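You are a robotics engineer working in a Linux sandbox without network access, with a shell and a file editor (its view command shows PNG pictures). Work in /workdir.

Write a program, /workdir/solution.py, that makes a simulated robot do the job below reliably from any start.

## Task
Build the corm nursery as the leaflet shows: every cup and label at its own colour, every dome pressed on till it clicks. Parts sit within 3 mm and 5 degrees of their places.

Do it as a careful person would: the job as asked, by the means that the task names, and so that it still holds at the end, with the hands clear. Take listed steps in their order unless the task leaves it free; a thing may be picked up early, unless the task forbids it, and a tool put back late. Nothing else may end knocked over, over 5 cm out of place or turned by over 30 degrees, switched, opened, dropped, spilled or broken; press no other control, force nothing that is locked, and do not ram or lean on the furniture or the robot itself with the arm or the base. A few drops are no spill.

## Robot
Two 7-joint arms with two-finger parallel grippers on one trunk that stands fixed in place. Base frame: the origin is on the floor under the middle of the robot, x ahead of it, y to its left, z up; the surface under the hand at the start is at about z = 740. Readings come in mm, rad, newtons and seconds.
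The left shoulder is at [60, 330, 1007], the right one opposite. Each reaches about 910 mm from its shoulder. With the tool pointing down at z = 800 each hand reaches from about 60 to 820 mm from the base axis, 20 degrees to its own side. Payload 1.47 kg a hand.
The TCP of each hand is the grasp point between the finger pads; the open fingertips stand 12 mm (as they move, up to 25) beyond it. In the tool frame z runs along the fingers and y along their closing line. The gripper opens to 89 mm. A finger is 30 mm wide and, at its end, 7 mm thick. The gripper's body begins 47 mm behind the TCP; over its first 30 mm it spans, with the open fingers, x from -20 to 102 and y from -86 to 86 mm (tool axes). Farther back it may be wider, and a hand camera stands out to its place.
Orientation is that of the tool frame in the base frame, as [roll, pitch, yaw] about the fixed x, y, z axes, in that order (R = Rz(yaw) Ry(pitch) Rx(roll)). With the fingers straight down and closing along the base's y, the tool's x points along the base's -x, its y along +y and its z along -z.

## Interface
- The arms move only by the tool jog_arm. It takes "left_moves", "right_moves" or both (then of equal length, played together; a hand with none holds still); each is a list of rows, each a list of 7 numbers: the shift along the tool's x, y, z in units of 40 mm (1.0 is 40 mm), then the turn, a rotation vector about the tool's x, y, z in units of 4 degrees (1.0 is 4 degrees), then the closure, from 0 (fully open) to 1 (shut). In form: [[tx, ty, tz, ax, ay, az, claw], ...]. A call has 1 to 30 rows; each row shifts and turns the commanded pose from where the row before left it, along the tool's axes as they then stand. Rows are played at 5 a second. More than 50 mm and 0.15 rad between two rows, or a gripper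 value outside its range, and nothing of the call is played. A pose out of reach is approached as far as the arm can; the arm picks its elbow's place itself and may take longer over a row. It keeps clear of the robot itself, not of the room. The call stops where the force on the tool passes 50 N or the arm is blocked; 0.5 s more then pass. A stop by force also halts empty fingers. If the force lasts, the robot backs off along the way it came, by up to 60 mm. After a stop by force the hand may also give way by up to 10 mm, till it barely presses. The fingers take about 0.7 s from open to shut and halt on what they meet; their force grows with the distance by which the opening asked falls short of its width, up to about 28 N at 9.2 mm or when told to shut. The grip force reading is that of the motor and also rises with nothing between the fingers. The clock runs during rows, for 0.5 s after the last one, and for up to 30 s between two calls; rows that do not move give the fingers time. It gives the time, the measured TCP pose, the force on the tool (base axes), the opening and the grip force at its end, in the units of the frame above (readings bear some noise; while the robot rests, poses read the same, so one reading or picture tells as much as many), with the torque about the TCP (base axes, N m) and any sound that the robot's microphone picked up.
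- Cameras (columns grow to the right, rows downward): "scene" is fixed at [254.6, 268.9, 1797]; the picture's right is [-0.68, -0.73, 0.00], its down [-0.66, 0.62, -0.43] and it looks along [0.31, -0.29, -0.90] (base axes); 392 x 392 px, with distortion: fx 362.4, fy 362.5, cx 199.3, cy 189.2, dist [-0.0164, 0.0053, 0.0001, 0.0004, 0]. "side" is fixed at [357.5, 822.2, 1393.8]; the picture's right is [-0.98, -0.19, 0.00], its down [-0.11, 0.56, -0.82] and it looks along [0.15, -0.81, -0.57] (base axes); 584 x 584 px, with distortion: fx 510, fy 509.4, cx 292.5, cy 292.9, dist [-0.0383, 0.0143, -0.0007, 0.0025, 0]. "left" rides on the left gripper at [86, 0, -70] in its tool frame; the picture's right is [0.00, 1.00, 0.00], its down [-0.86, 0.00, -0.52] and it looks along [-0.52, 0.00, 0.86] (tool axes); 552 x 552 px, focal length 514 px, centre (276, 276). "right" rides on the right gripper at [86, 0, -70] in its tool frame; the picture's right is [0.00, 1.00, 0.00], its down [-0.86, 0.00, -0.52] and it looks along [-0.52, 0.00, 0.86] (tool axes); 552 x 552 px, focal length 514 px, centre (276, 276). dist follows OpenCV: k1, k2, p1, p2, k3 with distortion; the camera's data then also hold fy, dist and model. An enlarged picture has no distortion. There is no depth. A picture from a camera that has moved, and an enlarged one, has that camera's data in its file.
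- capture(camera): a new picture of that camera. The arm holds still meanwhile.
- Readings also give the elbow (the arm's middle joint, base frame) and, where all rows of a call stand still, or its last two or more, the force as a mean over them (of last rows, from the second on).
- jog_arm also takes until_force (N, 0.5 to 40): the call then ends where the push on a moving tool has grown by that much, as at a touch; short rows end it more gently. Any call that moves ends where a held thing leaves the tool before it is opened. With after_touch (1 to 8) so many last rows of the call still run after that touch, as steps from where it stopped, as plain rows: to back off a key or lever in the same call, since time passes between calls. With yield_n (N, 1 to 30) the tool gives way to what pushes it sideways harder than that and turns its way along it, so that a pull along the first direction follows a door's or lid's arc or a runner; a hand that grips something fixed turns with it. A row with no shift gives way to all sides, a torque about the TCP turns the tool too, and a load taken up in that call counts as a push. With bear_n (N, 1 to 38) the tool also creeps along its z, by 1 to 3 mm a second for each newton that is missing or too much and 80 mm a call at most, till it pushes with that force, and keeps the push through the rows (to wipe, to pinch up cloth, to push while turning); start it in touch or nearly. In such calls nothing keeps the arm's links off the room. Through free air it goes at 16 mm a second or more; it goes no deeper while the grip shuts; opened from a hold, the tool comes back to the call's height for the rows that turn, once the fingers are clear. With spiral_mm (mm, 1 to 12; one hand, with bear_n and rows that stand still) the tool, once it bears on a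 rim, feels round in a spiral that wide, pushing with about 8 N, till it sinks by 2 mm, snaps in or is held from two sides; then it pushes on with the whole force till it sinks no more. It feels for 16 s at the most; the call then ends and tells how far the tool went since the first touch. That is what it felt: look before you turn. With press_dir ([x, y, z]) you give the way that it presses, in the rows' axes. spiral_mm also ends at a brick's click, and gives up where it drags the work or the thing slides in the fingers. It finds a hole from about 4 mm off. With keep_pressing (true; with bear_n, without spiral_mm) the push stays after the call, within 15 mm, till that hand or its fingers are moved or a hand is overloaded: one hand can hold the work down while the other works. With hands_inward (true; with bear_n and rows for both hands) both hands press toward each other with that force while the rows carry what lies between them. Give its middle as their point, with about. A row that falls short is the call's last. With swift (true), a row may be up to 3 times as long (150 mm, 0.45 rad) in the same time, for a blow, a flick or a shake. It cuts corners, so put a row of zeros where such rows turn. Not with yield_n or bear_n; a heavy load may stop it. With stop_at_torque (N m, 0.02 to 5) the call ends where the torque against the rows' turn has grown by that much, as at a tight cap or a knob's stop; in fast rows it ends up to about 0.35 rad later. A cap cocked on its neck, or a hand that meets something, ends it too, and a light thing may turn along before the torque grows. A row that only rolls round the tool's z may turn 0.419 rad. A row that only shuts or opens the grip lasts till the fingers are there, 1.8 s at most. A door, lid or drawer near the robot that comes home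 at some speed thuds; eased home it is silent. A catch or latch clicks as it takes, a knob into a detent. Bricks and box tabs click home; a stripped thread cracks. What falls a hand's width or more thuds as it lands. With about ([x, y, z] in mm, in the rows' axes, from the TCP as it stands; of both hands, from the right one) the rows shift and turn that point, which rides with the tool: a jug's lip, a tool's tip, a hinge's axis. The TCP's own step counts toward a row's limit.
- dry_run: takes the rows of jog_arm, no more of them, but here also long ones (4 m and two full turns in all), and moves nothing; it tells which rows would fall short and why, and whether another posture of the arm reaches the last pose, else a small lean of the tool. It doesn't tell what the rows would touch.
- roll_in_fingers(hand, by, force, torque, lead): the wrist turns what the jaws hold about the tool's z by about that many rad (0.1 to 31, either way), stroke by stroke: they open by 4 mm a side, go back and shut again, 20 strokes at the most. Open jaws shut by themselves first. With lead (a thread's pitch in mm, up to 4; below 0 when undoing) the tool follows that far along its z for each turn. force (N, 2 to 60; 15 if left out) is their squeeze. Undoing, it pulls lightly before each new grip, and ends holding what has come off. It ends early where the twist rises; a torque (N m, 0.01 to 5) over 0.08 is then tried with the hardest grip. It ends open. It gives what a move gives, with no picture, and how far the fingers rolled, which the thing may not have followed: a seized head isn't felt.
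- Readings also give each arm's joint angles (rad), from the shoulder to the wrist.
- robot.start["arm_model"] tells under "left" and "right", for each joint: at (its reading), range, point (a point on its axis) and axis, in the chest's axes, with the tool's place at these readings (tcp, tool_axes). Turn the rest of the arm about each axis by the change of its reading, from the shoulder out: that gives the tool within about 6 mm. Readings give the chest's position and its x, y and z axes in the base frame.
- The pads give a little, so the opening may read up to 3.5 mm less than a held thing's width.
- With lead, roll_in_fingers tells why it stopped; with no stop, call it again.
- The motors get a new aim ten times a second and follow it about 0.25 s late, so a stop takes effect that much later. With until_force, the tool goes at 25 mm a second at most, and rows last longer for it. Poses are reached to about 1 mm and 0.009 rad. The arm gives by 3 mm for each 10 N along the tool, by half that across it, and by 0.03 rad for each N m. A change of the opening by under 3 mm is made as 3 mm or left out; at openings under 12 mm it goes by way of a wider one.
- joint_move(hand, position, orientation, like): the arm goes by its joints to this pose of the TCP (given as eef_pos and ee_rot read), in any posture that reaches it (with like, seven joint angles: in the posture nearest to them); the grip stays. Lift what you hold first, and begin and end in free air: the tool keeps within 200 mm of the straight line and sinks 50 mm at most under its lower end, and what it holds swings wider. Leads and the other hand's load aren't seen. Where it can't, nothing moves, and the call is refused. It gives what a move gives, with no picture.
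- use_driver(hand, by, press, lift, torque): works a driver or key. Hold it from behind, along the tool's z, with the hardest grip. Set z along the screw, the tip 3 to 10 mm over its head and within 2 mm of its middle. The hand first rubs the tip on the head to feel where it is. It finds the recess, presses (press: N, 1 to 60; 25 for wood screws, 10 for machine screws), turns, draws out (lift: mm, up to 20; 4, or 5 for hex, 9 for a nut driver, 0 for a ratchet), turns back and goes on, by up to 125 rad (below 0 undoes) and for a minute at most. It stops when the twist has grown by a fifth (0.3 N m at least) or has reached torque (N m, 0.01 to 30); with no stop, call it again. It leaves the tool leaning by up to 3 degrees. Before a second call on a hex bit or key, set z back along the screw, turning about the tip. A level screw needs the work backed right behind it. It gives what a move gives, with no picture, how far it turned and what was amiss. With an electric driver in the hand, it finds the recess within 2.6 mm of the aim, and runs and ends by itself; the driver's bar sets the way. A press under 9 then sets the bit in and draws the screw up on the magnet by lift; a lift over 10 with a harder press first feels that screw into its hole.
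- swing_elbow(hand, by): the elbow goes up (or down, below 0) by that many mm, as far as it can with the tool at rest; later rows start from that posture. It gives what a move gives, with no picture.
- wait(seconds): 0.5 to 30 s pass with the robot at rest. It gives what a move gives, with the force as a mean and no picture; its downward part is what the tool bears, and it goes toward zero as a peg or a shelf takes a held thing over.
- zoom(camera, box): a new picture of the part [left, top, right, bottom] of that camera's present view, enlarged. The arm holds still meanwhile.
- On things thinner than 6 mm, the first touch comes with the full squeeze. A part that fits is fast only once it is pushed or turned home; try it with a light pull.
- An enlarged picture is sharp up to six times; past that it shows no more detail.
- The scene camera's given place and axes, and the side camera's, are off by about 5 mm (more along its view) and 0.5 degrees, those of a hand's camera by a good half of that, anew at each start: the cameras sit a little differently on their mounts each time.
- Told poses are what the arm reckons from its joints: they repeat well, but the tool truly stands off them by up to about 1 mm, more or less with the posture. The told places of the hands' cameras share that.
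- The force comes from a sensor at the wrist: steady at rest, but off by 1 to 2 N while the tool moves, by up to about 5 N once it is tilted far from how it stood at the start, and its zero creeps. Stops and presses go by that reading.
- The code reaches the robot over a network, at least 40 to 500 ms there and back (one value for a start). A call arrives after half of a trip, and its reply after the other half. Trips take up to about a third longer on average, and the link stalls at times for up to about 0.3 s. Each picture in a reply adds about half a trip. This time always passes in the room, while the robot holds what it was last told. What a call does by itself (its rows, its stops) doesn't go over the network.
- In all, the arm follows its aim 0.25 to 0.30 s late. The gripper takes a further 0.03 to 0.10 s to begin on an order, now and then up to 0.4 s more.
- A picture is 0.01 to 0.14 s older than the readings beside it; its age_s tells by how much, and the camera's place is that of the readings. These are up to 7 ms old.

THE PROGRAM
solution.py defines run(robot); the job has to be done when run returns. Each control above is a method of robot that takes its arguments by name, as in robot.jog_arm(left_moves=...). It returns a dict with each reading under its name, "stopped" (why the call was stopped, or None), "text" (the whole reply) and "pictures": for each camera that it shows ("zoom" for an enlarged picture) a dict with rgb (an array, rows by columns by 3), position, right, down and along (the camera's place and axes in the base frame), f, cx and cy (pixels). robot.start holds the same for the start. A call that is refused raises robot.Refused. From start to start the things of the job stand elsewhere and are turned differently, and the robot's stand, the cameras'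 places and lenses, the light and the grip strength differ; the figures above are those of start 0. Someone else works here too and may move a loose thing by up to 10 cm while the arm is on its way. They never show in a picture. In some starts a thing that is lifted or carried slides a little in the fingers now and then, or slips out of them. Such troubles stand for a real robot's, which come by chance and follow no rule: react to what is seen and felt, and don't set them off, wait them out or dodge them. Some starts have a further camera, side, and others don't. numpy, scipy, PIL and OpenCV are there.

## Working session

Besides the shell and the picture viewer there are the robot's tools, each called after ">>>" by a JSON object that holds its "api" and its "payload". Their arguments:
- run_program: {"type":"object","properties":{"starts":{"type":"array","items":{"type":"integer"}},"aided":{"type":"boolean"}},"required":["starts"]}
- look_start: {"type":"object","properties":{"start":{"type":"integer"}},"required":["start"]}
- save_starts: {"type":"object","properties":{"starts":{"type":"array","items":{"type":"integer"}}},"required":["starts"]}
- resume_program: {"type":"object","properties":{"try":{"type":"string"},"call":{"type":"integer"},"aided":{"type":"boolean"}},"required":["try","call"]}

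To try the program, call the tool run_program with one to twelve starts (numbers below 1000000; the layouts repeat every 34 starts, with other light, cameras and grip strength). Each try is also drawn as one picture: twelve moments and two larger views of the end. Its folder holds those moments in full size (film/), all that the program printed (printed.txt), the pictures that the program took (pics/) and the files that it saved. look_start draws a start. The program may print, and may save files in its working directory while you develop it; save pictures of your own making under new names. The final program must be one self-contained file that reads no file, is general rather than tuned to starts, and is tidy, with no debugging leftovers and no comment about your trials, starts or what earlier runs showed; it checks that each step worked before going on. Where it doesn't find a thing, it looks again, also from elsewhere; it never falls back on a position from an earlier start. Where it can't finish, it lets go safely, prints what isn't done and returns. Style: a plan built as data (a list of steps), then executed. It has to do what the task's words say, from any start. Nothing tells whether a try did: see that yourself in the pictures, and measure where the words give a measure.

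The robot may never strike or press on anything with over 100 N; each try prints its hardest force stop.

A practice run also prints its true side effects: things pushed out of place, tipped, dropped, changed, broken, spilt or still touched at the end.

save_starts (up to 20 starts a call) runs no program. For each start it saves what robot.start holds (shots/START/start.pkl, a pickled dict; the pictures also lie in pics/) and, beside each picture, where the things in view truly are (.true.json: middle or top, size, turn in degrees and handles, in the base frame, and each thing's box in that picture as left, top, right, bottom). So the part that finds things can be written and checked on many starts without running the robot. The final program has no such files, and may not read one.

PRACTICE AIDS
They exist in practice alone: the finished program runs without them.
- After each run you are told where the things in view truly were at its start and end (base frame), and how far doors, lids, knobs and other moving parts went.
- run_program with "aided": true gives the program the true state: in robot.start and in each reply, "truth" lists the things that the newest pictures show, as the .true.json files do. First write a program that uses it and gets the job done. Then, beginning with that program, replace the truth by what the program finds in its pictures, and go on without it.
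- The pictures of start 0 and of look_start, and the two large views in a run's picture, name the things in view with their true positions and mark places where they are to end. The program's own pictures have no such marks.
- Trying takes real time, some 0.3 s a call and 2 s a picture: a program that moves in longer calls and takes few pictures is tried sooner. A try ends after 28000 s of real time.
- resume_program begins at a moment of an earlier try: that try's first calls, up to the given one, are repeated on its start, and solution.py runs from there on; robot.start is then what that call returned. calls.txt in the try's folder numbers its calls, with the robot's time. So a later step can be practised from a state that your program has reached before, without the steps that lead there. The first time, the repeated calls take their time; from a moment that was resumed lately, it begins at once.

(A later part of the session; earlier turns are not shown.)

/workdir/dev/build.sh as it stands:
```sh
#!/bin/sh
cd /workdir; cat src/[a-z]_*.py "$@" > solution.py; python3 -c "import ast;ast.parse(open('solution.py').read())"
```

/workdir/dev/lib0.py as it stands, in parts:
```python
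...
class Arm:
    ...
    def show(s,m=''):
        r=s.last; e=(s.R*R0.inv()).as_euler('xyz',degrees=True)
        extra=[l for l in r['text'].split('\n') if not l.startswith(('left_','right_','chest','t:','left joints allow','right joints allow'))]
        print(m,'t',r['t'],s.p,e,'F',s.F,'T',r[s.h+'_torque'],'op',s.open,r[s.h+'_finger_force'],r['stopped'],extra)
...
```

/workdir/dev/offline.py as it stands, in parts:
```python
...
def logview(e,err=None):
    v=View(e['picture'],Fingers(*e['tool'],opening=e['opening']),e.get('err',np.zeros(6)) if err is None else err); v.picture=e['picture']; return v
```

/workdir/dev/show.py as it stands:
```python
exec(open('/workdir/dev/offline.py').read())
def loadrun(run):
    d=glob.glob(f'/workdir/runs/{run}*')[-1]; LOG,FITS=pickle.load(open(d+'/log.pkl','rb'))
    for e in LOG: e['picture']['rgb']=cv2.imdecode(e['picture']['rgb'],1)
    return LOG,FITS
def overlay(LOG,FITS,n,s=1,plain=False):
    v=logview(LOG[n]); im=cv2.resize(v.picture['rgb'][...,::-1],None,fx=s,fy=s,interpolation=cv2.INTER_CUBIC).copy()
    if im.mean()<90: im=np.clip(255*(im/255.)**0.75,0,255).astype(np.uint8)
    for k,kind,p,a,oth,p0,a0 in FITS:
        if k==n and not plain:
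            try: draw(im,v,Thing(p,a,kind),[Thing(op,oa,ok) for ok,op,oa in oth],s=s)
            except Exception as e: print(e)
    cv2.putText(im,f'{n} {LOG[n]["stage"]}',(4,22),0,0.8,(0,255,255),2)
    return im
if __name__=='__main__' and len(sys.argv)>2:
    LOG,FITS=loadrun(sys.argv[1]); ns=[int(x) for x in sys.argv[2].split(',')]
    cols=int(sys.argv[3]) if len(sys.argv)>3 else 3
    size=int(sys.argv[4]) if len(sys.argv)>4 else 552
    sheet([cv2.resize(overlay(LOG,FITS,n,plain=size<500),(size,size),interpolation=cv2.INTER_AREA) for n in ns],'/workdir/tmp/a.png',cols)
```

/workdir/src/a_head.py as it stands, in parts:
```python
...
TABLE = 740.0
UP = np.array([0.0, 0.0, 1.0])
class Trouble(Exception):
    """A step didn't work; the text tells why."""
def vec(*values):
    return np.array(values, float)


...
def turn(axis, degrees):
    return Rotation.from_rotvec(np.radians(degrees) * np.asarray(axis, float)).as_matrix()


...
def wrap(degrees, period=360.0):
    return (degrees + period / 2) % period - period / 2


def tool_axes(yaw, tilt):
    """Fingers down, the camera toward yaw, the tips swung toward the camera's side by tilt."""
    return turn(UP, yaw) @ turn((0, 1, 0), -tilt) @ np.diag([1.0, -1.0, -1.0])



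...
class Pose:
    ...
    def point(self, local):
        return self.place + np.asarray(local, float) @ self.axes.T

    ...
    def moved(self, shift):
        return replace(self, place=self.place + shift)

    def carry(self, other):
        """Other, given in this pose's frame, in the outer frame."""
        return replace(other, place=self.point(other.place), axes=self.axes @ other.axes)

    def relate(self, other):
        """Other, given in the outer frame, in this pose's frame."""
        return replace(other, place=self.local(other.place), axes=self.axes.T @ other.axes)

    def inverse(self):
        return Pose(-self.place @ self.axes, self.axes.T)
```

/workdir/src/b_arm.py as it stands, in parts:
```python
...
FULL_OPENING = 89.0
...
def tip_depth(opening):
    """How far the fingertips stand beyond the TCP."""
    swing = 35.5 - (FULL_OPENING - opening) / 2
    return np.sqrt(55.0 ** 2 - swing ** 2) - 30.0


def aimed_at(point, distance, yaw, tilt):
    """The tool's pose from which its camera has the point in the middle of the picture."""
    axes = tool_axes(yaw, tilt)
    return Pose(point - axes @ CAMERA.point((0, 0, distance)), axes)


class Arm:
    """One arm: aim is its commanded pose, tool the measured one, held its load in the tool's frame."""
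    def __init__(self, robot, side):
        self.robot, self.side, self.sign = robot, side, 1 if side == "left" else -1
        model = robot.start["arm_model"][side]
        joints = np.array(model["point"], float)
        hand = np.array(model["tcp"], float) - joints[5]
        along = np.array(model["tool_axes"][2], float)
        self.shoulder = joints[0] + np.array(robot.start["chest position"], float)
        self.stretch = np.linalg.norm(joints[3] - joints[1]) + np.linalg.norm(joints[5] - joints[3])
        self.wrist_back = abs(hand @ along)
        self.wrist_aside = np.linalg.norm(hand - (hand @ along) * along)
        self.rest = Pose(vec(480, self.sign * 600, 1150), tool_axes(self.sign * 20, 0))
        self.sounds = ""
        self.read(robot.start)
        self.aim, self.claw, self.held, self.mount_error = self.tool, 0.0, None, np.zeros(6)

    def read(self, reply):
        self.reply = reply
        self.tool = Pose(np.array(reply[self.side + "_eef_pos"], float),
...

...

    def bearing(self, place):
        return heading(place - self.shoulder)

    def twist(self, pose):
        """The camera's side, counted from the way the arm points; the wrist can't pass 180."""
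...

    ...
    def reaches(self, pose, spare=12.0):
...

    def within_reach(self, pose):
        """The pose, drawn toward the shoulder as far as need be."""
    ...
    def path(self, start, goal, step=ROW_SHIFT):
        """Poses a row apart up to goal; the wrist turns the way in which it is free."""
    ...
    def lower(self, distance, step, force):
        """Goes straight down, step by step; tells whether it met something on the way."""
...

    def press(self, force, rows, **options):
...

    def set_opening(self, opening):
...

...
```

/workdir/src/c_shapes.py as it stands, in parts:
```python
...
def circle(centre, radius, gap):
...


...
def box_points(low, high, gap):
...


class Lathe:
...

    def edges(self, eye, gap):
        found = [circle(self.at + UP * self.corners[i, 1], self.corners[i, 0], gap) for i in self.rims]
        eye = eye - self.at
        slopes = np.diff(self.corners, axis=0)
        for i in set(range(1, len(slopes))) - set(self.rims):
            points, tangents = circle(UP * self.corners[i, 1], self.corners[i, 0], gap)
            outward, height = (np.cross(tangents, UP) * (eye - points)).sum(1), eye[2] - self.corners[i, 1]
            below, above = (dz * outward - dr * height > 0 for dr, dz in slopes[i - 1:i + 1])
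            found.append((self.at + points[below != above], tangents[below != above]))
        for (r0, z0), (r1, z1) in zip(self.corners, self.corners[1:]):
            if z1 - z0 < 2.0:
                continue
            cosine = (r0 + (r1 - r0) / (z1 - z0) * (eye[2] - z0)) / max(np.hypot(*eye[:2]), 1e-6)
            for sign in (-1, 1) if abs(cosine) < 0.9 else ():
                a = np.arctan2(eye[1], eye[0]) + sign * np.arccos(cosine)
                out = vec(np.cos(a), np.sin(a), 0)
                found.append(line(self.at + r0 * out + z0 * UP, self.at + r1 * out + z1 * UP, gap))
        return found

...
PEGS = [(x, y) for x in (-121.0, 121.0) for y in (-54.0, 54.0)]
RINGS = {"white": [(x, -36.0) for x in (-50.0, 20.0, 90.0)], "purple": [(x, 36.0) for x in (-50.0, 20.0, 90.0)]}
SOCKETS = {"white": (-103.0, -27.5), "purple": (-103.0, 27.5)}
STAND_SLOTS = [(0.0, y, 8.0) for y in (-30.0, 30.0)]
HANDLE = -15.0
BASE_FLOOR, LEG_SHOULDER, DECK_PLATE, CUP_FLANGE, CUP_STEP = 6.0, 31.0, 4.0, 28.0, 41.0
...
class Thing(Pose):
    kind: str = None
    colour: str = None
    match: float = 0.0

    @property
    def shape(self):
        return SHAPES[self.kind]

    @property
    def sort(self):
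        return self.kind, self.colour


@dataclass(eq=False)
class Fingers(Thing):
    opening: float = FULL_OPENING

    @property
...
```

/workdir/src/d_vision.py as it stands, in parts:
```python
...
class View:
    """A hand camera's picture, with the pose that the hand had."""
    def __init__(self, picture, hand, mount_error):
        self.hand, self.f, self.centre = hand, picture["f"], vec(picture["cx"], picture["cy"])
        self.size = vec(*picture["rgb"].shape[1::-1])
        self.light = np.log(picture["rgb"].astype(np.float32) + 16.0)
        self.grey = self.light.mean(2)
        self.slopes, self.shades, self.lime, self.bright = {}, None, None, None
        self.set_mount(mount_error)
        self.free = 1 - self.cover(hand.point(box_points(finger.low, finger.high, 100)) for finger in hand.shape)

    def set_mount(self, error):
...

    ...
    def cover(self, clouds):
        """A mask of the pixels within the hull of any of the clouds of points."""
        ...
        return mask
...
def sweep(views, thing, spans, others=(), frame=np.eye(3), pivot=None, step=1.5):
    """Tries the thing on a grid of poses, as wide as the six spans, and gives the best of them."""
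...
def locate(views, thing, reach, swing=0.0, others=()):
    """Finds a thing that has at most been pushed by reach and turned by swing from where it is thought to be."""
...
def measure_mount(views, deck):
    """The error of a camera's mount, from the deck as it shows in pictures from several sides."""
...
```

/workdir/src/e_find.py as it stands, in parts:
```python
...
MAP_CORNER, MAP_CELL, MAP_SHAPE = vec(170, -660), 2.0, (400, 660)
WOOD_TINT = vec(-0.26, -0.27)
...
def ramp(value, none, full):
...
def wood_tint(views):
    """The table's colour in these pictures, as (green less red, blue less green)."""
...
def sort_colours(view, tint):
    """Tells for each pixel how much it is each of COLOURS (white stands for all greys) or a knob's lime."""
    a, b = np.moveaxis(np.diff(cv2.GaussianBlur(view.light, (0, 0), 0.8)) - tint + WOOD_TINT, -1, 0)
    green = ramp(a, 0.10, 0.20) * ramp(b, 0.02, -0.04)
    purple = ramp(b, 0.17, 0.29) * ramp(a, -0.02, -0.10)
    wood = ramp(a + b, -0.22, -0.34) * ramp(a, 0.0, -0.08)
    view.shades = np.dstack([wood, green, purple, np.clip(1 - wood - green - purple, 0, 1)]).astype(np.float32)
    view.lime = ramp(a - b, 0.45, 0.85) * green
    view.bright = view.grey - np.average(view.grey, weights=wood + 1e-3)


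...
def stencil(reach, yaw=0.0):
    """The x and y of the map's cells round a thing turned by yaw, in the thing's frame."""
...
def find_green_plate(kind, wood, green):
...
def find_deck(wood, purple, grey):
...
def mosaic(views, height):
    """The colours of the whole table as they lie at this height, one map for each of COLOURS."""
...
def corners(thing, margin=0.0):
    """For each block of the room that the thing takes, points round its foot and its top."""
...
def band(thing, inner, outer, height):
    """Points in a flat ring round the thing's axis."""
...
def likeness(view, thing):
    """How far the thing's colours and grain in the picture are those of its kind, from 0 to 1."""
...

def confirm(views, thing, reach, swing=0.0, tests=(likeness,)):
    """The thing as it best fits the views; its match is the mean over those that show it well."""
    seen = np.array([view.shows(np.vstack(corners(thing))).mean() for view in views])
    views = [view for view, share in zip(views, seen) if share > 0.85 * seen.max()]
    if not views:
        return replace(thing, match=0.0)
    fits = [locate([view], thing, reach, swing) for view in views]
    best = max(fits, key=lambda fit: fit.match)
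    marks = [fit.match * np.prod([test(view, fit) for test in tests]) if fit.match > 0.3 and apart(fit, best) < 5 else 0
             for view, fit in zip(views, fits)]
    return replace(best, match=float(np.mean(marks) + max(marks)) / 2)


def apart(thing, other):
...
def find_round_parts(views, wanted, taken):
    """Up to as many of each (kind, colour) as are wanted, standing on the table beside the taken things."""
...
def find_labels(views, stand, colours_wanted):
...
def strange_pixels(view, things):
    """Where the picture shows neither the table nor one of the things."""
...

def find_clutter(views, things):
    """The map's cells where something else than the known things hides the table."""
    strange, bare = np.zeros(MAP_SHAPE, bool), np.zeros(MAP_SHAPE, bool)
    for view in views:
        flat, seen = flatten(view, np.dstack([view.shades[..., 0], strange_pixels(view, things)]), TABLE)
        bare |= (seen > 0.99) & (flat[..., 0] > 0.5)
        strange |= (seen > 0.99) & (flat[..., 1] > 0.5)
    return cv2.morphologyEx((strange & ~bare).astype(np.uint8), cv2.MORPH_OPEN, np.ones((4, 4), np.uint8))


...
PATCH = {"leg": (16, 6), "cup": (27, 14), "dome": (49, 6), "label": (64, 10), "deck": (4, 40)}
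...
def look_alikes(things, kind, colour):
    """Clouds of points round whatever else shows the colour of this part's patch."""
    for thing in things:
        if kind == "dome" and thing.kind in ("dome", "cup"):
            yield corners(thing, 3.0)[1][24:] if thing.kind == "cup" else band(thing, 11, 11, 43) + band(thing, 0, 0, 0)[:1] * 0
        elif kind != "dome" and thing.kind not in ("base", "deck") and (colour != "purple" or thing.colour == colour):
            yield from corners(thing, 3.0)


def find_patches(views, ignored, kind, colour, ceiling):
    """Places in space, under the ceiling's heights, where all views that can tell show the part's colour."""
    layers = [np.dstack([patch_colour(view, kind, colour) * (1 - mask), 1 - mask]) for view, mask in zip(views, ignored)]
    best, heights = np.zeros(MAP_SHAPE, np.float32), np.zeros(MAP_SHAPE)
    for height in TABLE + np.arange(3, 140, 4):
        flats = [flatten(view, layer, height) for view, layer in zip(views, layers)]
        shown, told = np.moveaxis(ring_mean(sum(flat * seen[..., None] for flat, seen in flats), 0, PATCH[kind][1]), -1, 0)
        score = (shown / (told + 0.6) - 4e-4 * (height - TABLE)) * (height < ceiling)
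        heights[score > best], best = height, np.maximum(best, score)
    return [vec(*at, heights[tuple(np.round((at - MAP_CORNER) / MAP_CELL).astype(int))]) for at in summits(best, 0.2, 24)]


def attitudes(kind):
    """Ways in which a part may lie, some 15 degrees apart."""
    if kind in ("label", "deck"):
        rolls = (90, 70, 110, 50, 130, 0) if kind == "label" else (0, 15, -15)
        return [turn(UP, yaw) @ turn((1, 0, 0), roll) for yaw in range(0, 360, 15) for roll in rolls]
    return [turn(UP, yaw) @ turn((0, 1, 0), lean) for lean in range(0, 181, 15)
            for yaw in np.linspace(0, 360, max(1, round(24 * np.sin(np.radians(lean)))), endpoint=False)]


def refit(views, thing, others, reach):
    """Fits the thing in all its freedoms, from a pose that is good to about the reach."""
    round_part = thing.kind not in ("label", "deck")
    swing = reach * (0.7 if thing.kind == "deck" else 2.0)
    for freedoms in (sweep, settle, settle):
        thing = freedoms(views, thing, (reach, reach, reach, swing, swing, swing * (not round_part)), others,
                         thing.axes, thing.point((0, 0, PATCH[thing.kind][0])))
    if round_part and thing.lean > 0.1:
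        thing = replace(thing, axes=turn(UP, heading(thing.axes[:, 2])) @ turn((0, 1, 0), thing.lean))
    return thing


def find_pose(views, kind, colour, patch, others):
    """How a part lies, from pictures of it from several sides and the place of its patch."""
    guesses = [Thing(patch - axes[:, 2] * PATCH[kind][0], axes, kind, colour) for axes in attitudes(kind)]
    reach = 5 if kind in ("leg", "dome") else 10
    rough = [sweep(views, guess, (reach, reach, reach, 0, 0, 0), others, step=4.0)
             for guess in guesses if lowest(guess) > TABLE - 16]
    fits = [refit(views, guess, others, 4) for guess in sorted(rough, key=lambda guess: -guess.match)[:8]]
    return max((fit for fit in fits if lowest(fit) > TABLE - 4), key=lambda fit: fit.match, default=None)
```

```bash
cd /workdir && python3 - <<'EOF'
p='src/c_shapes.py'; s=open(p).read()
s=s.replace('''    def edges(self, eye, gap):
        found = [circle(self.at + UP''','''    def skin(self):
        return np.vstack([circle(self.at + UP * height, radius, 6.0)[0] for radius, height in self.corners])

    def edges(self, eye, gap):
        found = [circle(self.at + UP''')
s=s.replace('''    def edges(self, eye, gap):
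        found = []
        for axis''','''    def skin(self):
        return box_points(self.low, self.high, 14.0)

    def edges(self, eye, gap):
        found = []
        for axis''')
s=s.replace('''    def edges(self, eye, gap):
        found = [circle(vec(x, y, z)''','''    def skin(self):
        return np.zeros((0, 3))

    def edges(self, eye, gap):
        found = [circle(vec(x, y, z)''')
s=s.replace('''    @property
    def sort(self):
        return self.kind, self.colour
''','''    @property
    def sort(self):
        return self.kind, self.colour

    @property
    def skin(self):
        """Points all over the thing."""
        return self.point(np.vstack([solid.skin() for solid in self.shape]))

    @property
    def lowest(self):
        return self.skin[:, 2].min()
''')
open(p,'w').write(s)
p='src/d_vision.py'; s=open(p).read()
s=s.replace("hand.point(box_points(finger.low, finger.high, 100))","hand.point(finger.skin())")
open(p,'w').write(s)
p='src/e_find.py'; s=open(p).read()
s=s.replace("lowest(guess)","guess.lowest").replace("lowest(fit)","fit.lowest")
old=s[s.index("        if kind == \"dome\" and thing.kind in"):s.index("def find_patches")]
s=s.replace(old,'''        if kind == "dome" == thing.kind:
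            yield np.vstack([band(thing, 11, 11, height) for height in (41, 57)])
        elif kind != "dome" and thing.kind not in ("base", "deck") and (colour != "purple" or thing.colour == colour):
            yield from corners(thing, 3.0)


''')
open(p,'w').write(s)
EOF
cat > dev/t12.py <<'EOF'
__name__='x'; exec(open('/workdir/dev/show.py').read())
for run in ('016_start46','016_start48','016_start45','016_start43','016_start47','016_start44','015_start41','015_start8'):
    LOG,FITS=loadrun(run); txt=''
    for side,ids in (('left',range(0,4)),('right',range(4,8))):
        V=[logview(LOG[i]) for i in ids]; tint=wood_tint(V); vals=[]
        for v in V:
            sort_colours(v,tint); a,b=np.moveaxis(np.diff(cv2.GaussianBlur(v.light,(0,0),0.8))-tint+WOOD_TINT,-1,0)
            n,lab,st,c=cv2.connectedComponentsWithStats(cv2.erode((v.shades[...,1]>0.5).astype(np.uint8),np.ones((3,3))))
            for i in range(1,n):
                if st[i,4]>40: m=lab==i; vals.append((st[i,4],np.median(a[m]),np.median(b[m]),np.median(v.bright[m]),np.percentile((a-b)[m],95)))
        vals=np.array(vals); big=vals[vals[:,0]>5000]; small=vals[(vals[:,0]<400)&(vals[:,1]>0.4)]
        if side=='right': txt+=f' base {np.median(big[:,1:],0)} knob {np.median(small[:,1:],0)}'
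        else:
            small=vals[(vals[:,0]<400)&(vals[:,1]<0.4)]
            if len(small): txt+=f' leaf {np.median(small[:,1:],0)}'
    print(run[4:],txt)
EOF
python3 dev/t12.py
```

```text
start46  leaf [ 0.21 -0.15 -0.19  0.4 ] base [ 0.4  -0.24 -0.4   0.73] knob [ 0.57 -0.46 -0.08  1.09]
start48  leaf [ 0.21 -0.19 -0.25  0.44] base [ 0.35 -0.25 -0.26  0.68] knob [ 0.52 -0.41 -0.11  0.99]
start45  leaf [ 0.21 -0.16 -0.16  0.4 ] base [ 0.36 -0.24 -0.22  0.67] knob [ 0.52 -0.42 -0.08  0.99]
start43  leaf [ 0.19 -0.17 -0.1   0.4 ] base [ 0.38 -0.25 -0.21  0.72] knob [ 0.52 -0.42 -0.06  1.01]
start47  leaf [ 0.21 -0.16 -0.25  0.41] base [ 0.34 -0.24 -0.2   0.65] knob [ 0.52 -0.41 -0.12  0.99]
start44  leaf [ 0.22 -0.17 -0.33  0.47] base [ 0.37 -0.21 -0.27  0.66] knob [ 0.54 -0.43 -0.09  1.02]
start41  leaf [ 0.2  -0.17 -0.24  0.4 ] base [ 0.42 -0.24 -0.35  0.73] knob [ 0.56 -0.45 -0.02  1.08]
start8  leaf [ 0.19 -0.18 -0.05  0.41] base [ 0.4  -0.19 -0.34  0.72] knob [ 0.56 -0.44 -0.05  1.06]
```

```bash
cd /workdir && python3 - <<'EOF'
p='src/e_find.py'; s=open(p).read()
s=s.replace("ramp(a - b, 0.45, 0.85) * green","ramp(a - b, 0.5, 0.9) * green")
s=s.replace('''            yield np.vstack([band(thing, 11, 11, height) for height in (41, 57)])
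''','''            yield np.vstack([band(thing, 11, 11, height) for height in (41, 57)])
        elif kind == "dome" and thing.kind in ("base", "stand"):
            yield from corners(thing, 4.0)[thing.kind == "base":5]
''')
s=s.replace("def confirm(views, thing, reach, swing=0.0, tests=(likeness,)):","def confirm(views, thing, reach, swing=0.0, tests=(likeness,), others=()):")
s=s.replace("locate([view], thing, reach, swing) for","locate([view], thing, reach, swing, others) for")
s=s.replace('''def find_clutter(views, things):''','''def find_backdrop(view, things):
    """Where the picture shows something that is too big to be a part."""
    _, labels, boxes, _ = cv2.connectedComponentsWithStats(strange_pixels(view, things).astype(np.uint8))
    big = np.r_[False, boxes[1:, 2:4].max(1) > 110]
    return cv2.dilate(big[labels].astype(np.float32), np.ones((9, 9)))


def find_clutter(views, things):''')
old=s[s.index("def attitudes"):s.index("def refit")]
s=s.replace(old,'''def attitudes(kind):
    """Ways in which a part may lie, some 15 degrees apart."""
    if kind == "label":
        return [turn(UP, yaw) @ turn((1, 0, 0), roll) for yaw in range(0, 360, 15) for roll in (0, 30, 60, 75, 90, 110)]
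    return [turn(UP, yaw) @ turn((0, 1, 0), lean) for lean in range(0, 181, 15)
            for yaw in np.linspace(0, 360, max(1, round(24 * np.sin(np.radians(lean)))), endpoint=False)]


''')
old=s[s.index("def find_pose"):]
s=s.replace(old,'''def find_pose(views, rough, others):
    """How a part lies, from pictures of it from several sides and the rough place of its patch."""
    if rough.kind == "deck":
        ways = [rough.axes @ turn(UP, yaw) @ turn((0, 1, 0), pitch) @ turn((1, 0, 0), roll)
                for yaw in (-5, 0, 5) for pitch in range(-21, 22, 7) for roll in range(-36, 37, 9)]
    else:
        ways = attitudes(rough.kind)
    height, radius = PATCH[rough.kind]
    guesses = [replace(rough, place=rough.place - axes[:, 2] * height, axes=axes) for axes in ways]
    reach = min(radius, 12)
    tried = [sweep(views, guess, (reach, reach, reach, 0, 0, 0), others, step=4.0)
             for guess in guesses if guess.lowest > TABLE - reach - 6]
    fits = [refit(views, guess, others, 4) for guess in sorted(tried, key=lambda guess: -guess.match)[:8]]
    return max((fit for fit in fits if fit.lowest > TABLE - 4), key=lambda fit: fit.match, default=replace(rough, match=0.0))
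''')
open(p,'w').write(s)
EOF
cat > src/f_room.py <<'EOF'


# ---------------------------------------------------------------- room for the hand


@dataclass(frozen=True)
class Hold:
    """How a part is held."""
    width: float         # between the pads
    low: float           # of the fingertips' lowest corner, over the part's foot
    sides: tuple         # of the part on which the camera may be
    release: float       # by which the fingers open to let it go
    centre: float = 0.0  # of the grip, along the part's x

    def pose(self, side, tilt):
        """The tool's pose in the part's frame."""
        axes, slant = tool_axes(side, tilt), np.sin(np.radians(tilt))
        tips = vec(self.centre, 0, self.low) + turn(UP, side) @ vec(9 * slant, 0, 15 * abs(slant))
        return Pose(tips - tip_depth(self.width) * axes[:, 2], axes)


ALL_ROUND = tuple(range(0, 360, 10))
FITTING_HOLDS = {
    "leg": Hold(16, 13, ALL_ROUND, 14),
    "deck": Hold(20, 8, (90, 270), 16, HANDLE),
    "cup": Hold(50, 29.5, ALL_ROUND, 8),
    "dome": Hold(16, 44, ALL_ROUND, 18),
    "label": Hold(3, 58, (0, 180), 14),
}
RIGHTING_HOLDS = {
    "leg": Hold(16, 3, ALL_ROUND, 14),
    "cup": Hold(50, 22, ALL_ROUND, 14),
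    "dome": Hold(50, 3, ALL_ROUND, 14),
    "label": Hold(44, 38, (90, 270), 10),
}
FITTING_TILTS, RIGHTING_TILTS, TILT_RANGE = (0, 8, 14, 20, 26, 32, 40), tuple(range(-30, 151, 10)), (-30, 70)
APPROACH_GAP = 18.0


def hand_points(*openings):
    """Points on the hand's skin in the tool's frame, with the fingers at each of the openings."""
    boxes = [((-25, -50, -60), (25, 50, -47), 17), ((-40, -50, -150), (40, 50, -75), 25),
             ((75, -15, -98), (108, 15, -65), 15), ((-57, -20, -118), (-40, 20, -80), 20),
             ((-55, -55, -260), (55, 55, -150), 37)]
    for opening in openings:
        y, tip = opening / 2, tip_depth(opening)
        finger = [((-15, y, tip - 40), (15, y + 7, tip), 8), ((-10, y + 7, tip - 38), (10, y + 14, tip - 9), 10),
                  ((-10, y + 7, tip - 52), (10, y + 19, tip - 38), 14), ((-8, y + 19, tip - 66), (8, y + 30, tip - 53), 16),
                  ((-8, y + 30, tip - 85), (8, y + 42, tip - 66), 19)]
        boxes += finger + [((a[0], -b[1], a[2]), (b[0], -a[1], b[2]), gap) for a, b, gap in finger]
    return np.vstack([box_points(*box) for box in boxes])


class Relief:
    """A map of heights, to tell how far points lie under them."""

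    def __init__(self, heights):
        self.maps = {0: heights.astype(np.float32)}

    @classmethod
    def of_things(cls, things):
        heights = np.full(MAP_SHAPE, TABLE)
        for thing in things:
            for cloud in corners(thing):
                cells = np.round(16 * (cloud[:, 1::-1] - MAP_CORNER[::-1]) / MAP_CELL).astype(np.int32)
                inside = cv2.fillConvexPoly(np.zeros(MAP_SHAPE, np.uint8), cv2.convexHull(cells), 1, shift=4) > 0
                heights[inside] = np.maximum(heights[inside], cloud[:, 2].max())
        return cls(heights)

    @classmethod
    def of_clutter(cls, cells):
        """Unknown things are taken to be the taller the wider they are."""
        inward = MAP_CELL * cv2.distanceTransform(cells, cv2.DIST_L2, 3)
        return cls(TABLE + np.minimum(np.minimum(8 * inward, 60 + 2 * inward), 260))

    def widened(self, margin):
        if margin not in self.maps:
            self.maps[margin] = cv2.dilate(self.maps[0], (np.hypot(*stencil(margin)) <= margin + 0.5).astype(np.uint8))
        return self.maps[margin]

    def overlap(self, points, margin):
        """How far the points must rise to clear all that lies within the margin of them."""
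        cells = np.clip(np.round((points[:, :2] - MAP_CORNER) / MAP_CELL).astype(int), 0, np.array(MAP_SHAPE) - 1)
        return float((self.widened(margin)[cells[:, 0], cells[:, 1]] - points[:, 2]).max())


def pose_cost(arm, pose, points, relief, clutter):
    """How awkward it is to bring the hand straight down to this pose; infinite where it can't be done."""
    if pose.lean < 100 or not (arm.reaches(pose) and arm.reaches(pose.moved(UP * 90), 6.0)):
        return np.inf
    points = pose.point(points)
    if relief.overlap(points, 0) > -1.0:
        return np.inf
    tight = sum(cost * (relief.overlap(points, margin) > -1.0) for margin, cost in ((2, 20), (4, 6), (8, 2), (14, 0.7)))
    crowded = sum(cost * np.clip(clutter.overlap(points, margin) / 20, 0, 3) for margin, cost in ((0, 10), (12, 3), (26, 1)))
    return tight + crowded + (arm.twist(pose) / 110) ** 4 + (wrap(pose.yaw) / 120) ** 2


def best_grip(arm, thing, hold, tilt, gap, relief, clutter):
    """The cost and the tool's pose, in the thing's frame, of the best way to have the hand on it at this tilt."""
    points, best = hand_points(hold.width, hold.width + gap), (np.inf, None)
    for side in hold.sides:
        pose, lift = thing.carry(hold.pose(side, tilt)), 0.0
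        if thing.lean > 45:
            lift = max(relief.overlap(pose.point(points), 0) + 1.2, 0.0)
            bite = thing.point(UP * (hold.low + 20))[2] - pose.point(points)[:, 2].min() - lift
            if bite < (-0.5 if thing.kind == "label" else 4.0):
                continue
        pose = pose.moved(UP * lift)
        cost = pose_cost(arm, pose, points, relief, clutter) + lift / 10 + 10 * abs(pose.axes[2, 1])
        if cost < best[0]:
            best = cost, thing.relate(pose)
    return best
EOF
cat > src/g_job.py <<'EOF'


# ---------------------------------------------------------------- the plan

DECK_FOOT = BASE_FLOOR + LEG_SHOULDER
CUP_FOOT = DECK_FOOT + DECK_PLATE - CUP_FLANGE

# For each kind of part: how far over its seat it first meets the nursery, and the pushes (N) tried to bring it home.
SEATING = {"leg": (14, (10, 12, 15)), "deck": (9, (8, 12, 15)), "cup": (27, (5, 8)),
           "dome": (8, (10, 21, 30)), "label": (22, (6, 10, 12))}


@dataclass(frozen=True)
class Step:
    """One entry of the plan; a part's seat is given in the frame of the nursery's base."""
    name: str
    action: str
    kind: str = None
    seat: tuple = None
    colour: str = None


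def build_plan():
    rings = [(f"{colour} cup {n}", colour, x, y) for colour, row in RINGS.items() for n, (x, y) in enumerate(row, 1)]
    return [
        Step("measure the cameras and find the parts", "prepare"),
        *[Step(f"leg {n} on its peg", "fit", "leg", (x, y, BASE_FLOOR)) for n, (x, y) in enumerate(PEGS, 1)],
        Step("deck on the legs", "fit", "deck", (0, 0, DECK_FOOT)),
        *[Step(f"{cup} in its ring", "fit", "cup", (x, y, CUP_FOOT), colour) for cup, colour, x, y in rings],
        *[Step(f"dome on {cup}", "fit", "dome", (x, y, CUP_FOOT + CUP_STEP)) for cup, _, x, y in rings],
        *[Step(f"{colour} label in its socket", "fit", "label", (x, y, DECK_FOOT + DECK_PLATE), colour)
          for colour, (x, y) in SOCKETS.items()],
        Step("look over the finished nursery", "sign_off"),
    ]


# ---------------------------------------------------------------- the table, and getting about over it

SURVEY_SPOTS = ((470, 330, 21), (720, 330, 30), (710, 50, 30), (470, 50, 21))
SURVEY_HEIGHT = 1250.0
CLOSE_UPS = ((-50, 40), (0, 20), (50, 40), (0, 55))


class Table:
    """Knows what stands where, and moves the arms between the things."""

    def __init__(self, robot, plan):
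        self.plan, self.done = plan, []
        self.arms = [Arm(robot, side) for side in ("left", "right")]
        self.views, self.backdrops, self.tints = [], None, {}
        self.base, self.stand, self.loose = None, None, []
        self.clutter = Relief(np.full(MAP_SHAPE, TABLE))

    def seat(self, step):
        return self.base.carry(Thing(vec(*step.seat), kind=step.kind, colour=step.colour))

    def fitted(self, but=None):
        return [self.seat(step) for step in self.done if step.kind and step is not but]

    def things(self, but=None):
        return [thing for thing in (self.base, self.stand, *self.loose, *self.fitted()) if thing not in (None, but)]

    def neighbours(self, part):
        return [thing for thing in self.things(but=part) if apart(thing, part) < 130 or thing.kind == "deck"]

    def wanted(self):
        return Counter((step.kind, step.colour) for step in self.plan if step.kind and step not in self.done)

    def use(self, arm):
        """Takes the other arm out of the way, and unwinds this one if need be."""
        for other in self.arms:
            unwind = other.wound_up and not other.held
            if (other is not arm or unwind) and np.linalg.norm(other.tool.place - other.rest.place) > 20:
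                self.travel(other, other.rest)
            if unwind:
                other.take_posture(other.rest)

    def rise_needed(self, arm, poses, margin):
        """How far the poses must rise for the hand and its load to pass over everything."""
        points = np.vstack([hand_points(arm.opening, FULL_OPENING * (1 - arm.claw)), *([arm.held.skin] if arm.held else [])])
        points = np.vstack([pose.point(points) for pose in poses])
        return max(Relief.of_things(self.things()).overlap(points, margin), self.clutter.overlap(points, 0) - margin)

    def travel(self, arm, goal):
        """Goes up, across and down to the goal."""
        start = arm.aim
        level = min(start.place[2], goal.place[2])
        ends = [pose.moved(UP * (level - pose.place[2])) for pose in (start, goal)]
        level += max(self.rise_needed(arm, [ends[0], *arm.path(*ends, step=12.0)], 22) + 18, 0)
        arm.move(*[pose.moved(UP * max(level - pose.place[2], 0)) for pose in (start, goal)], goal)

    def hover(self, arm, pose, least):
        """Travels to where the hand stands clear above the pose, and takes a picture there."""
        self.travel(arm, arm.within_reach(pose.moved(UP * max(least, self.rise_needed(arm, [pose], 22) + 14))))
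        view = arm.look()
        sort_colours(view, self.tints[arm])
        return view

    def back_off(self, arm):
        lift = max(self.rise_needed(arm, [arm.tool], 10) + 14, 35)
        arm.move(arm.aim.moved(UP * (arm.tool.place[2] + lift - arm.aim.place[2])))

    def close_ups(self, point, distance, arm=None):
        """Pictures of the point from several sides."""
        arm = arm or self.arms[int(point[1] < 0)]
        self.use(arm)
        arm.claw, views = 0.0, []
        for side, tilt in CLOSE_UPS:
            poses = (aimed_at(point, distance, arm.bearing(point) + side * 0.97 ** n, tilt + 2 * n) for n in range(15))
            views += [self.hover(arm, pose, 0) for pose in [pose for pose in poses if arm.reaches(pose)][:1]]
        return views

    def scan(self):
        """Takes pictures of the whole table from above."""
        self.views = []
        for arm in self.arms:
            self.use(arm)
            arm.claw, views = 0.0, []
            for x, y, tilt in SURVEY_SPOTS:
                self.travel(arm, aimed_at(vec(x, arm.sign * y, SURVEY_HEIGHT), 0, 0, tilt))
                views.append(arm.look())
            self.tints[arm] = wood_tint(views)
            for view in views:
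                sort_colours(view, self.tints[arm])
            self.views += views

    def measure_mounts(self):
        wood, _, purple, grey = mosaic(self.views, TABLE + DECK_PLATE)
        deck, count = find_deck(wood, purple, grey), len(SURVEY_SPOTS)
        for arm, views in ((self.arms[1], self.views[count:]), (self.arms[0], self.views[:count])):
            arm.mount_error = measure_mount(self.close_ups(deck.place, 290, arm), deck)
            for view in views:
                view.set_mount(arm.mount_error)

    def find_nursery(self):
        """Finds the base, by the deck once that is on."""
        if self.wanted()["deck", None]:
            wood, green, _, _ = mosaic(self.views, TABLE + BASE_FLOOR)
            base = confirm(self.views, find_green_plate("base", wood, green), 5, 3)
            turned = self.base and abs(wrap(base.yaw - self.base.yaw)) > 90
            return replace(base, axes=turn(UP, 180 * bool(turned)) @ base.axes)
        wood, _, purple, grey = mosaic(self.views, TABLE + DECK_FOOT + DECK_PLATE)
        on_deck = [self.base.relate(part) for part in self.fitted() if part.kind in ("cup", "label")]
        decks = [confirm(self.views, replace(guess.moved(UP * DECK_FOOT), kind="deck"), 8, 3,
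                         others=[guess.carry(part) for part in on_deck])
                 for guess in (self.base, find_deck(wood, purple, grey))]
        return replace(max(decks, key=lambda deck: deck.match).moved(-UP * DECK_FOOT), kind="base")

    def take_stock(self):
        """Finds the nursery and all that stands upright on the table in the pictures of the last scan."""
        views, wanted, base = self.views, self.wanted(), self.find_nursery()
        wood, green, purple, grey = mosaic(views, TABLE + BASE_FLOOR)
        stand = confirm(views, find_green_plate("stand", wood, green), 4, 4)
        if min(base.match, stand.match) < 0.25:
            raise Trouble("the nursery's base or the labels' stand wasn't found")
        self.base, self.stand, self.loose = base, stand, []
        if wanted["deck", None]:
            self.loose += [deck for deck in [confirm(views, find_deck(wood, purple, grey), 6, 3)] if deck.match > 0.7]
        self.loose += find_round_parts(views, wanted, self.things())
        self.loose += find_labels(views, self.stand, [colour for colour in SOCKETS if wanted["label", colour]])
        self.backdrops = self.backdrops or [find_backdrop(view, self.things()) for view in views]
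        self.clutter = Relief.of_clutter(find_clutter(views, self.things()))

    def hints(self, views, backdrops, kind, colour):
        """Where the patch of a part that isn't accounted for may be, likeliest first."""
        things = self.things()
        if kind == "deck":
            layers = [(height, *mosaic(views, TABLE + height)) for height in (4, 16, 28, 40)]
            decks = [find_deck(wood, purple, grey).moved(UP * height) for height, wood, _, purple, grey in layers]
            return sorted(decks, key=lambda deck: -deck.match)[:1]
        ignored = [np.maximum(mask, view.cover(look_alikes(things, kind, colour))) for view, mask in zip(views, backdrops)]
        ceiling = Relief.of_things(things).widened(30) + 60
        return [Thing(place, kind=kind, colour=colour) for place in find_patches(views, ignored, kind, colour, ceiling)]

    def search(self, kind, colour):
        """Looks closely, from several sides, wherever a missing part may lie."""
        for hint in self.hints(self.views, self.backdrops, kind, colour)[:4]:
            views = self.close_ups(hint.place, 320 if kind == "deck" else 230)
            nearer = [near for near in self.hints(views, [0] * len(views), kind, colour) if apart(near, hint) < 30]
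            part = find_pose(views, (nearer or [hint])[0], self.neighbours(hint))
            if part.match > 0.45 and not any(old.kind == kind and np.linalg.norm(old.place - part.place) < 12
                                             for old in self.things()):
                self.loose.append(part)
                self.clutter = Relief.of_clutter(find_clutter(self.views, self.things()))
                return
        raise Trouble(f"a {kind} wasn't found")

    def holds(self, views, step):
        """Whether the pictures show the step's part in its seat."""
        seat = self.seat(step)
        others = [thing for thing in (self.base, *self.fitted(but=step)) if apart(thing, seat) < 160]
        fit = settle(views, sweep(views, seat, (2, 2, 0, 0, 0, 0), others), (2, 2, 2, 3, 3, 0), others)
        return fit.match > 0.4 and np.linalg.norm(fit.place - seat.place) < 3.0 and fit.lean < 4.0

    def measure_nursery(self, views, others=()):
        """Finds the nursery again, close to where it was."""
        fitted = self.fitted()
        deck = next((part for part in fitted if part.kind == "deck"), None)
        guess = deck or replace(self.base, kind="frame" if len(fitted) == len(PEGS) else "base")
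        hiding = [*others, *[part for part in fitted if part is not deck and guess.kind != "frame"]]
        fit = locate(views, guess, 6, 2 if deck or len(views) > 1 else 0, hiding)
        if fit.match < 0.45:
            raise Trouble("the nursery isn't where it was")
        self.base = fit.carry(guess.relate(self.base))

    def inspect(self):
        """Takes the steps whose parts have left their seats off the list of those done."""
        has_deck = not self.wanted()["deck", None]
        steps = [step for step in self.done if step.kind and (step.kind == "leg") != has_deck]
        if not steps:
            return []
        views = self.close_ups(self.base.place + UP * DECK_FOOT, 330)
        self.measure_nursery(views)
        doubtful = [step for step in steps if not self.holds(views, step)]
        undone = [step for step in doubtful if not self.holds(self.close_ups(self.seat(step).place + UP * 30, 220), step)]
        self.done = [step for step in self.done if step not in undone]
        return undone

    def find_all(self):
        """Accounts for every part, in the pictures of the last scan or in closer ones."""
        self.take_stock()
        self.inspect()
        for kind, colour in (self.wanted() - Counter(part.sort for part in self.loose)).elements():
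            self.search(kind, colour)


# ---------------------------------------------------------------- handling the parts

TRIES = 6


@dataclass
class Way:
    """Which arm takes which part, and the tool's pose in the frame of the part and of its seat."""
    cost: float
    arm: Arm
    part: Thing
    hold: Hold
    pick: Pose
    put: Pose = None


class Builder(Table):
    """Does the steps of the plan."""

    def ways(self, part, hold, tilts):
        relief = Relief.of_things(self.things(but=part))
        for arm in self.arms:
            for tilt in tilts:
                cost, pick = best_grip(arm, part, hold, tilt, APPROACH_GAP, relief, self.clutter)
                if pick:
                    yield tilt, Way(cost - arm.sign * part.place[1] / 1000 + 3 * arm.mishaps, arm, part, hold, pick)

    def choose_way(self, step):
        """The best way of a part to its seat or, failing that, to a better place on the table."""
        parts = [part for part in self.loose if part.sort == (step.kind, step.colour)]
        parts = [part for part in parts if part.lean > 1.0][:1] or parts
        seat, hold, relief = self.seat(step), FITTING_HOLDS[step.kind], Relief.of_things(self.things())
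        puts = {(arm, tilt): best_grip(arm, seat, hold, tilt, hold.release, relief, self.clutter)
                for arm in self.arms for tilt in FITTING_TILTS}
        direct = [replace(way, cost=way.cost + puts[way.arm, tilt][0] + tilt / 12, put=puts[way.arm, tilt][1])
                  for part in parts for tilt, way in self.ways(part, hold, FITTING_TILTS)]
        best = min(direct, key=lambda way: way.cost, default=None)
        if best and best.cost < 25:
            return best
        detours = [replace(way, cost=way.cost + 15 + (tilt / 60) ** 2 + max(tilt - TILT_RANGE[1], 0) / 8) for part in parts
                   for tilt, way in self.ways(part, RIGHTING_HOLDS.get(step.kind, hold) if part.lean > 20 else hold,
                                              RIGHTING_TILTS if part.lean > 1.0 else FITTING_TILTS)
                   if part.lean > 1.0 or best is None or best.cost == np.inf]
        best = min(direct + detours, key=lambda way: way.cost, default=None)
        if best is None or best.cost == np.inf:
            raise Trouble(f"no hand gets to a {step.kind}")
        return best

    def look_closely(self, view, part):
        others = self.neighbours(part)
        if part.kind == "label" and part.lean < 1.0:
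            stand = locate([view], self.stand, 6, 4, [part, *[other for other in others if other.kind == "label"]])
            fit = settle([view], stand.carry(self.stand.relate(part)), (1.5, 1.5, 0, 0, 0, 2), others)
        else:
            fit = locate([view], part, 8, 3 * (part.kind == "deck"), others)
        if fit.match < (0.7 if part.kind == "deck" else 0.4) or (part.lean < 1.0 and likeness(view, fit) < 0.3):
            raise Trouble(f"the {part.kind} isn't where it was")
        return fit

    def pick(self, way):
        arm, hold, kind = way.arm, way.hold, way.part.kind
        self.use(arm)
        arm.claw = 0.0
        part = self.look_closely(self.hover(arm, way.part.carry(way.pick), 45), way.part)
        pose = part.carry(way.pick)
        arm.claw = 1 - (hold.width + APPROACH_GAP) / FULL_OPENING
        height = arm.aim.place[2] - pose.place[2]
        arm.move(pose.moved(UP * height))
        grazing = Relief.of_things(self.things(but=way.part)).overlap(pose.point(hand_points(hold.width)), 0) > -2.0
        touched = arm.lower(height - 8 * grazing, 5.0, 5.0) or grazing and arm.lower(14, 1.5, 3.0)
        if touched and arm.tool.place[2] - pose.place[2] > 3.0:
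            raise Trouble(f"the hand met something on its way to the {kind}")
        arm.set_opening(0)
        if not arm.grips(hold.width):
            raise Trouble(f"the fingers didn't close on the {kind}")
        self.loose.remove(way.part)
        held = arm.tool.relate(part)
        arm.held = held.moved((0, -held.point((hold.centre, 0, hold.low))[1], 0))
        arm.hold, arm.origin = hold, part

    def measure_load(self, view, arm):
        """Finds how the part sits in the fingers; it may have slid."""
        if not arm.grips(arm.hold.width):
            raise Trouble(f"the {arm.held.kind} slipped out of the fingers")
        load, frame, pivot = arm.load, arm.tool.axes, arm.tool.point((0, 0, tip_depth(arm.hold.width) - 7))
        play = (2, 0.5, 2, 0.7, 1.5, 1.0 * (load.kind == "deck"))
        guesses = load, sweep([view], load, (9, 0, 9, 0, 12, 0), frame=frame, pivot=pivot)
        kept, slid = (settle([view], guess, play, frame=frame, pivot=pivot) for guess in guesses)
        arm.held = arm.tool.relate(slid if slid.match > kept.match + 0.12 else kept)

    def measure_seat(self, view, step, load):
        """The step's seat as it shows in a picture taken over it."""
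        if step.kind != "deck":
            self.measure_nursery([view], [load])
        seat = self.seat(step)
        if step.kind == "leg":
            peg = locate([view], replace(seat, kind="peg"), 3, 0, [load])
            return seat.moved((peg.place - seat.place) * (peg.match > 0.4))
        if step.kind == "dome":
            cup = Thing(seat.place - UP * CUP_STEP, kind="cup")
            deck = next(part for part in self.fitted() if part.kind == "deck")
            return seat.moved(settle([view], cup, (1, 1, 0, 0, 0, 0), [load, deck]).place - cup.place)
        return seat

    def insert(self, arm, seat):
        """Brings the held part down into the seat; tells whether it got as deep as it should."""
        spin = arm.load.yaw - seat.yaw
        spin = spin if arm.hold.sides is ALL_ROUND else 180 * round(spin / 180)
        goal = replace(seat, axes=turn(UP, spin) @ seat.axes).carry(arm.held.inverse())
        (entry, pushes), height = SEATING[seat.kind], arm.aim.place[2] - goal.place[2]
        arm.move(goal.moved(UP * height))
        if arm.lower(height - entry - 6, 5.0, 5.0):
            return False
        arm.move(goal.moved(UP * (entry + 6) + (goal.place - arm.tool.place) * (0.6, 0.6, 0)))
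        arm.sounds = ""
        if not arm.lower(entry + 13, 2.0, 4.0):
            return False
        for push in pushes:
            if not arm.grips(arm.hold.width):
                return False
            arm.press(push, 10)
            deep = arm.tool.place[2] - goal.place[2] < 2.0 + 1.5 * (seat.kind == "dome")
            if arm.heard_snap if seat.kind == "dome" and deep else deep or seat.kind == "dome":
                break
        return deep

    def let_go(self, arm):
        """Opens the fingers and lifts the hand off the part, which is given back as it then stands."""
        part, arm.held = arm.load, None
        arm.set_opening(arm.hold.width + arm.hold.release)
        return part

    def put(self, arm, pose, measure_seat):
        """Carries the held part to the pose and brings it home in the seat that measure_seat finds there."""
        kind = arm.held.kind
        for _ in range(3):
            view = self.hover(arm, pose.moved(turn(UP, pose.yaw) @ vec(-22 * (kind != "deck"), 0, 0)), SEATING[kind][0] + 12)
            self.measure_load(view, arm)
            if self.insert(arm, measure_seat(view)):
                return self.let_go(arm)
            self.back_off(arm)
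        raise Trouble(f"the {kind} doesn't go home")

    def free_places(self, arm, near):
        """Poses of the tool that stand its load on a bare part of the table, best first."""
        along, relief, found = arm.held.axes[:, 2], Relief.of_things(self.things()), []
        tilt = np.clip(wrap(np.degrees(np.arctan2(along[0], -along[2])) - 60) + 60, *TILT_RANGE)
        points = hand_points(arm.hold.width, arm.hold.width + arm.hold.release)
        straight = near.yaw - Pose(np.zeros(3), tool_axes(0, tilt)).carry(arm.held).yaw
        spots = [vec(x, y, TABLE) for x in range(320, 781, 20) for y in range(-440, 441, 20)]
        spots = sorted([vec(*near.place[:2], TABLE), *spots], key=lambda spot: np.linalg.norm(spot - near.place))
        for yaw in straight + np.arange(0, 360, 30):
            pose = Pose(np.zeros(3), tool_axes(yaw, tilt))
            load, margin, left = pose.carry(arm.held), 8 if arm.held.kind == "deck" else 24, 40
            offset = -vec(*load.place[:2], load.lowest)
            cloud = load.skin + offset + UP
            for spot in spots:
                if left and max(ground.overlap(cloud + spot, margin) for ground in (relief, self.clutter)) < 0:
                    cost = pose_cost(arm, pose.moved(spot + offset), points, relief, self.clutter)
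                    turning = abs(arm.twist(pose.moved(spot)) - arm.twist(arm.aim))
                    found.append((cost + np.linalg.norm(spot - near.place) / 80 + turning / 120, pose.moved(spot + offset)))
                    left -= 1
        return [pose for cost, pose in sorted(found, key=lambda pair: pair[0]) if cost < np.inf]

    def return_label(self, arm):
        """Puts the held label into a free slot of the stand."""
        along, relief = arm.held.axes[:, 2], Relief.of_things(self.things())
        tilt, labels = np.degrees(np.arctan2(along[0], -along[2])), [part for part in self.loose if part.kind == "label"]
        slots = [replace(arm.held, place=vec(*slot), axes=np.eye(3)) for slot in STAND_SLOTS]
        options = [(*best_grip(arm, self.stand.carry(slot), arm.hold, tilt, arm.hold.release, relief, self.clutter), slot)
                   for slot in slots if all(apart(self.stand.carry(slot), label) > 10 for label in labels)]
        _, grip, slot = min(options, key=lambda option: option[0])
        if grip is None:
            raise Trouble("the hand can't bring the label to its stand")

        def measure_slot(view):
            self.stand = locate([view], self.stand, 5, 3, [arm.load, *labels])
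            return self.stand.carry(slot)
        self.put(arm, self.stand.carry(slot).carry(grip), measure_slot)
        return self.stand.carry(slot)

    def set_down(self, arm, near):
        """Stands the held part on the table, or a label in the stand."""
        if arm.held.kind == "label":
            part = self.return_label(arm)
        else:
            places = self.free_places(arm, near)
            while places:
                pose = places[0]
                self.measure_load(self.hover(arm, pose, 25), arm)
                if arm.lower(arm.load.lowest - TABLE + 8, 3.0, 3.0) and arm.load.lowest < TABLE + 8:
                    break
                self.back_off(arm)
                places = [other for other in places if apart(other, pose) > 70]
            else:
                raise Trouble(f"there is no room to set the {arm.held.kind} down")
            part = self.let_go(arm)
            part = replace(part, place=vec(*part.place[:2], TABLE), axes=turn(UP, part.yaw)) if part.lean < 25 else part
        self.loose.append(part)
        self.back_off(arm)
        if part.lean > 1.0:
            raise Trouble(f"the {part.kind} is only partly turned up")

    def empty_hands(self):
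        """Sets down whatever is still held and lifts the hands clear."""
        for arm in self.arms:
            if arm.held and arm.grips(arm.hold.width):
                self.back_off(arm)
                self.set_down(arm, arm.origin)
            elif arm.claw > 0:
                arm.held = None
                arm.set_opening(max(arm.opening, 0) + 8)
                self.back_off(arm)
            arm.claw = 0.0

    # ---- the actions of the plan

    def prepare(self, step):
        for arm in self.arms:
            if arm.mount_error.any() or self.views:
                self.travel(arm, arm.rest)
            arm.take_posture(arm.rest)
        self.scan()
        self.measure_mounts()
        self.find_all()

    def fit(self, step):
        way = self.choose_way(step)
        for _ in range(2):
            if way.put is None:
                self.pick(way)
                self.set_down(way.arm, way.part if way.part.lean > 1.0 else self.seat(step))
                way = self.choose_way(step)
        if way.put is None:
            raise Trouble(f"no hand gets both to the {step.kind} and to its seat")
        arm = way.arm
        if step.kind == "deck":
            self.measure_nursery(self.close_ups(self.base.place + UP * DECK_FOOT, 300, arm))
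        self.pick(way)
        part = self.put(arm, self.seat(step).carry(way.put), lambda view: self.measure_seat(view, step, arm.load))
        if step.kind == "deck" and abs(wrap(part.yaw - self.base.yaw)) > 90:
            self.base = replace(self.base, axes=turn(UP, 180) @ self.base.axes)
        if step.kind == "dome" and not arm.heard_snap:
            self.back_off(arm)
            raise Trouble("the dome didn't click")
        self.done.append(step)
        self.back_off(arm)
        arm.claw = 0.0
        view = self.hover(arm, replace(arm.tool, place=vec(*arm.tool.place[:2], self.seat(step).carry(way.put).place[2])), 45)
        if not self.holds([view], step):
            raise Trouble(f"the {step.kind} doesn't show in its seat")

    def sign_off(self, step):
        undone = self.inspect()
        if undone:
            raise Trouble("not in place: " + ", ".join(step.name for step in undone))
        self.use(None)

    def execute(self, refusal):
        """Works through the plan; after any trouble it takes stock anew and goes on from the first open step."""
        troubles, lost = Counter(), False
        while step := next((step for step in self.plan if step not in self.done), None):
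            try:
                if lost:
                    self.empty_hands()
                    if step.action != "prepare":
                        self.scan()
                        self.find_all()
                    lost = False
                    continue
                getattr(self, step.action)(step)
                if step not in self.done:
                    self.done.append(step)
            except (Trouble, refusal) as trouble:
                print(f"{step.name}: {trouble}")
                troubles[step], lost = troubles[step] + 1, True
                if troubles[step] >= TRIES:
                    return

    def stand_down(self, refusal):
        """Leaves the hands empty and clear, as far as that can be done."""
        for action in (self.empty_hands, lambda: self.use(None)):
            try:
                action()
            except (Trouble, refusal) as trouble:
                print(f"while clearing the hands: {trouble}")


def run(robot):
    plan = build_plan()
    builder = Builder(robot, plan)
    builder.execute(robot.Refused)
    builder.stand_down(robot.Refused)
    open_steps = [step.name for step in plan if step not in builder.done]
    print("Not done: " + "; ".join(open_steps) if open_steps else "The nursery is built.")
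EOF
python3 - <<'EOF'
p='/workdir/src/b_arm.py'; s=open(p).read()
s=s.replace('''        self.aim, self.claw, self.held, self.mount_error = self.tool, 0.0, None, np.zeros(6)
''','''        self.aim, self.claw, self.mount_error, self.mishaps = self.tool, 0.0, np.zeros(6), 0
        self.held, self.hold, self.origin = None, None, None
''')
s=s.replace('''    def bearing(self, place):''','''    @property
    def wound_up(self):
        """Whether the shoulder's or the wrist's joints have turned against each other."""
        joints = np.abs(self.reply[self.side + "_joint angles"])
        return max(joints[0], joints[2], joints[4]) > 1.9

    def grips(self, width):
        return abs(self.opening - width) < min(3.5, width / 2)

    def bearing(self, place):''')
open(p,'w').write(s)
EOF
cat > dev/debug.py <<'EOF'


# ================================================================ development aids
import pickle, time, traceback
np.set_printoptions(precision=2, suppress=True, linewidth=200)
LOG, FITS = [], []
_file = open('dbg.txt', 'w')
def dbg(*a):
    print(*a, file=_file, flush=True)
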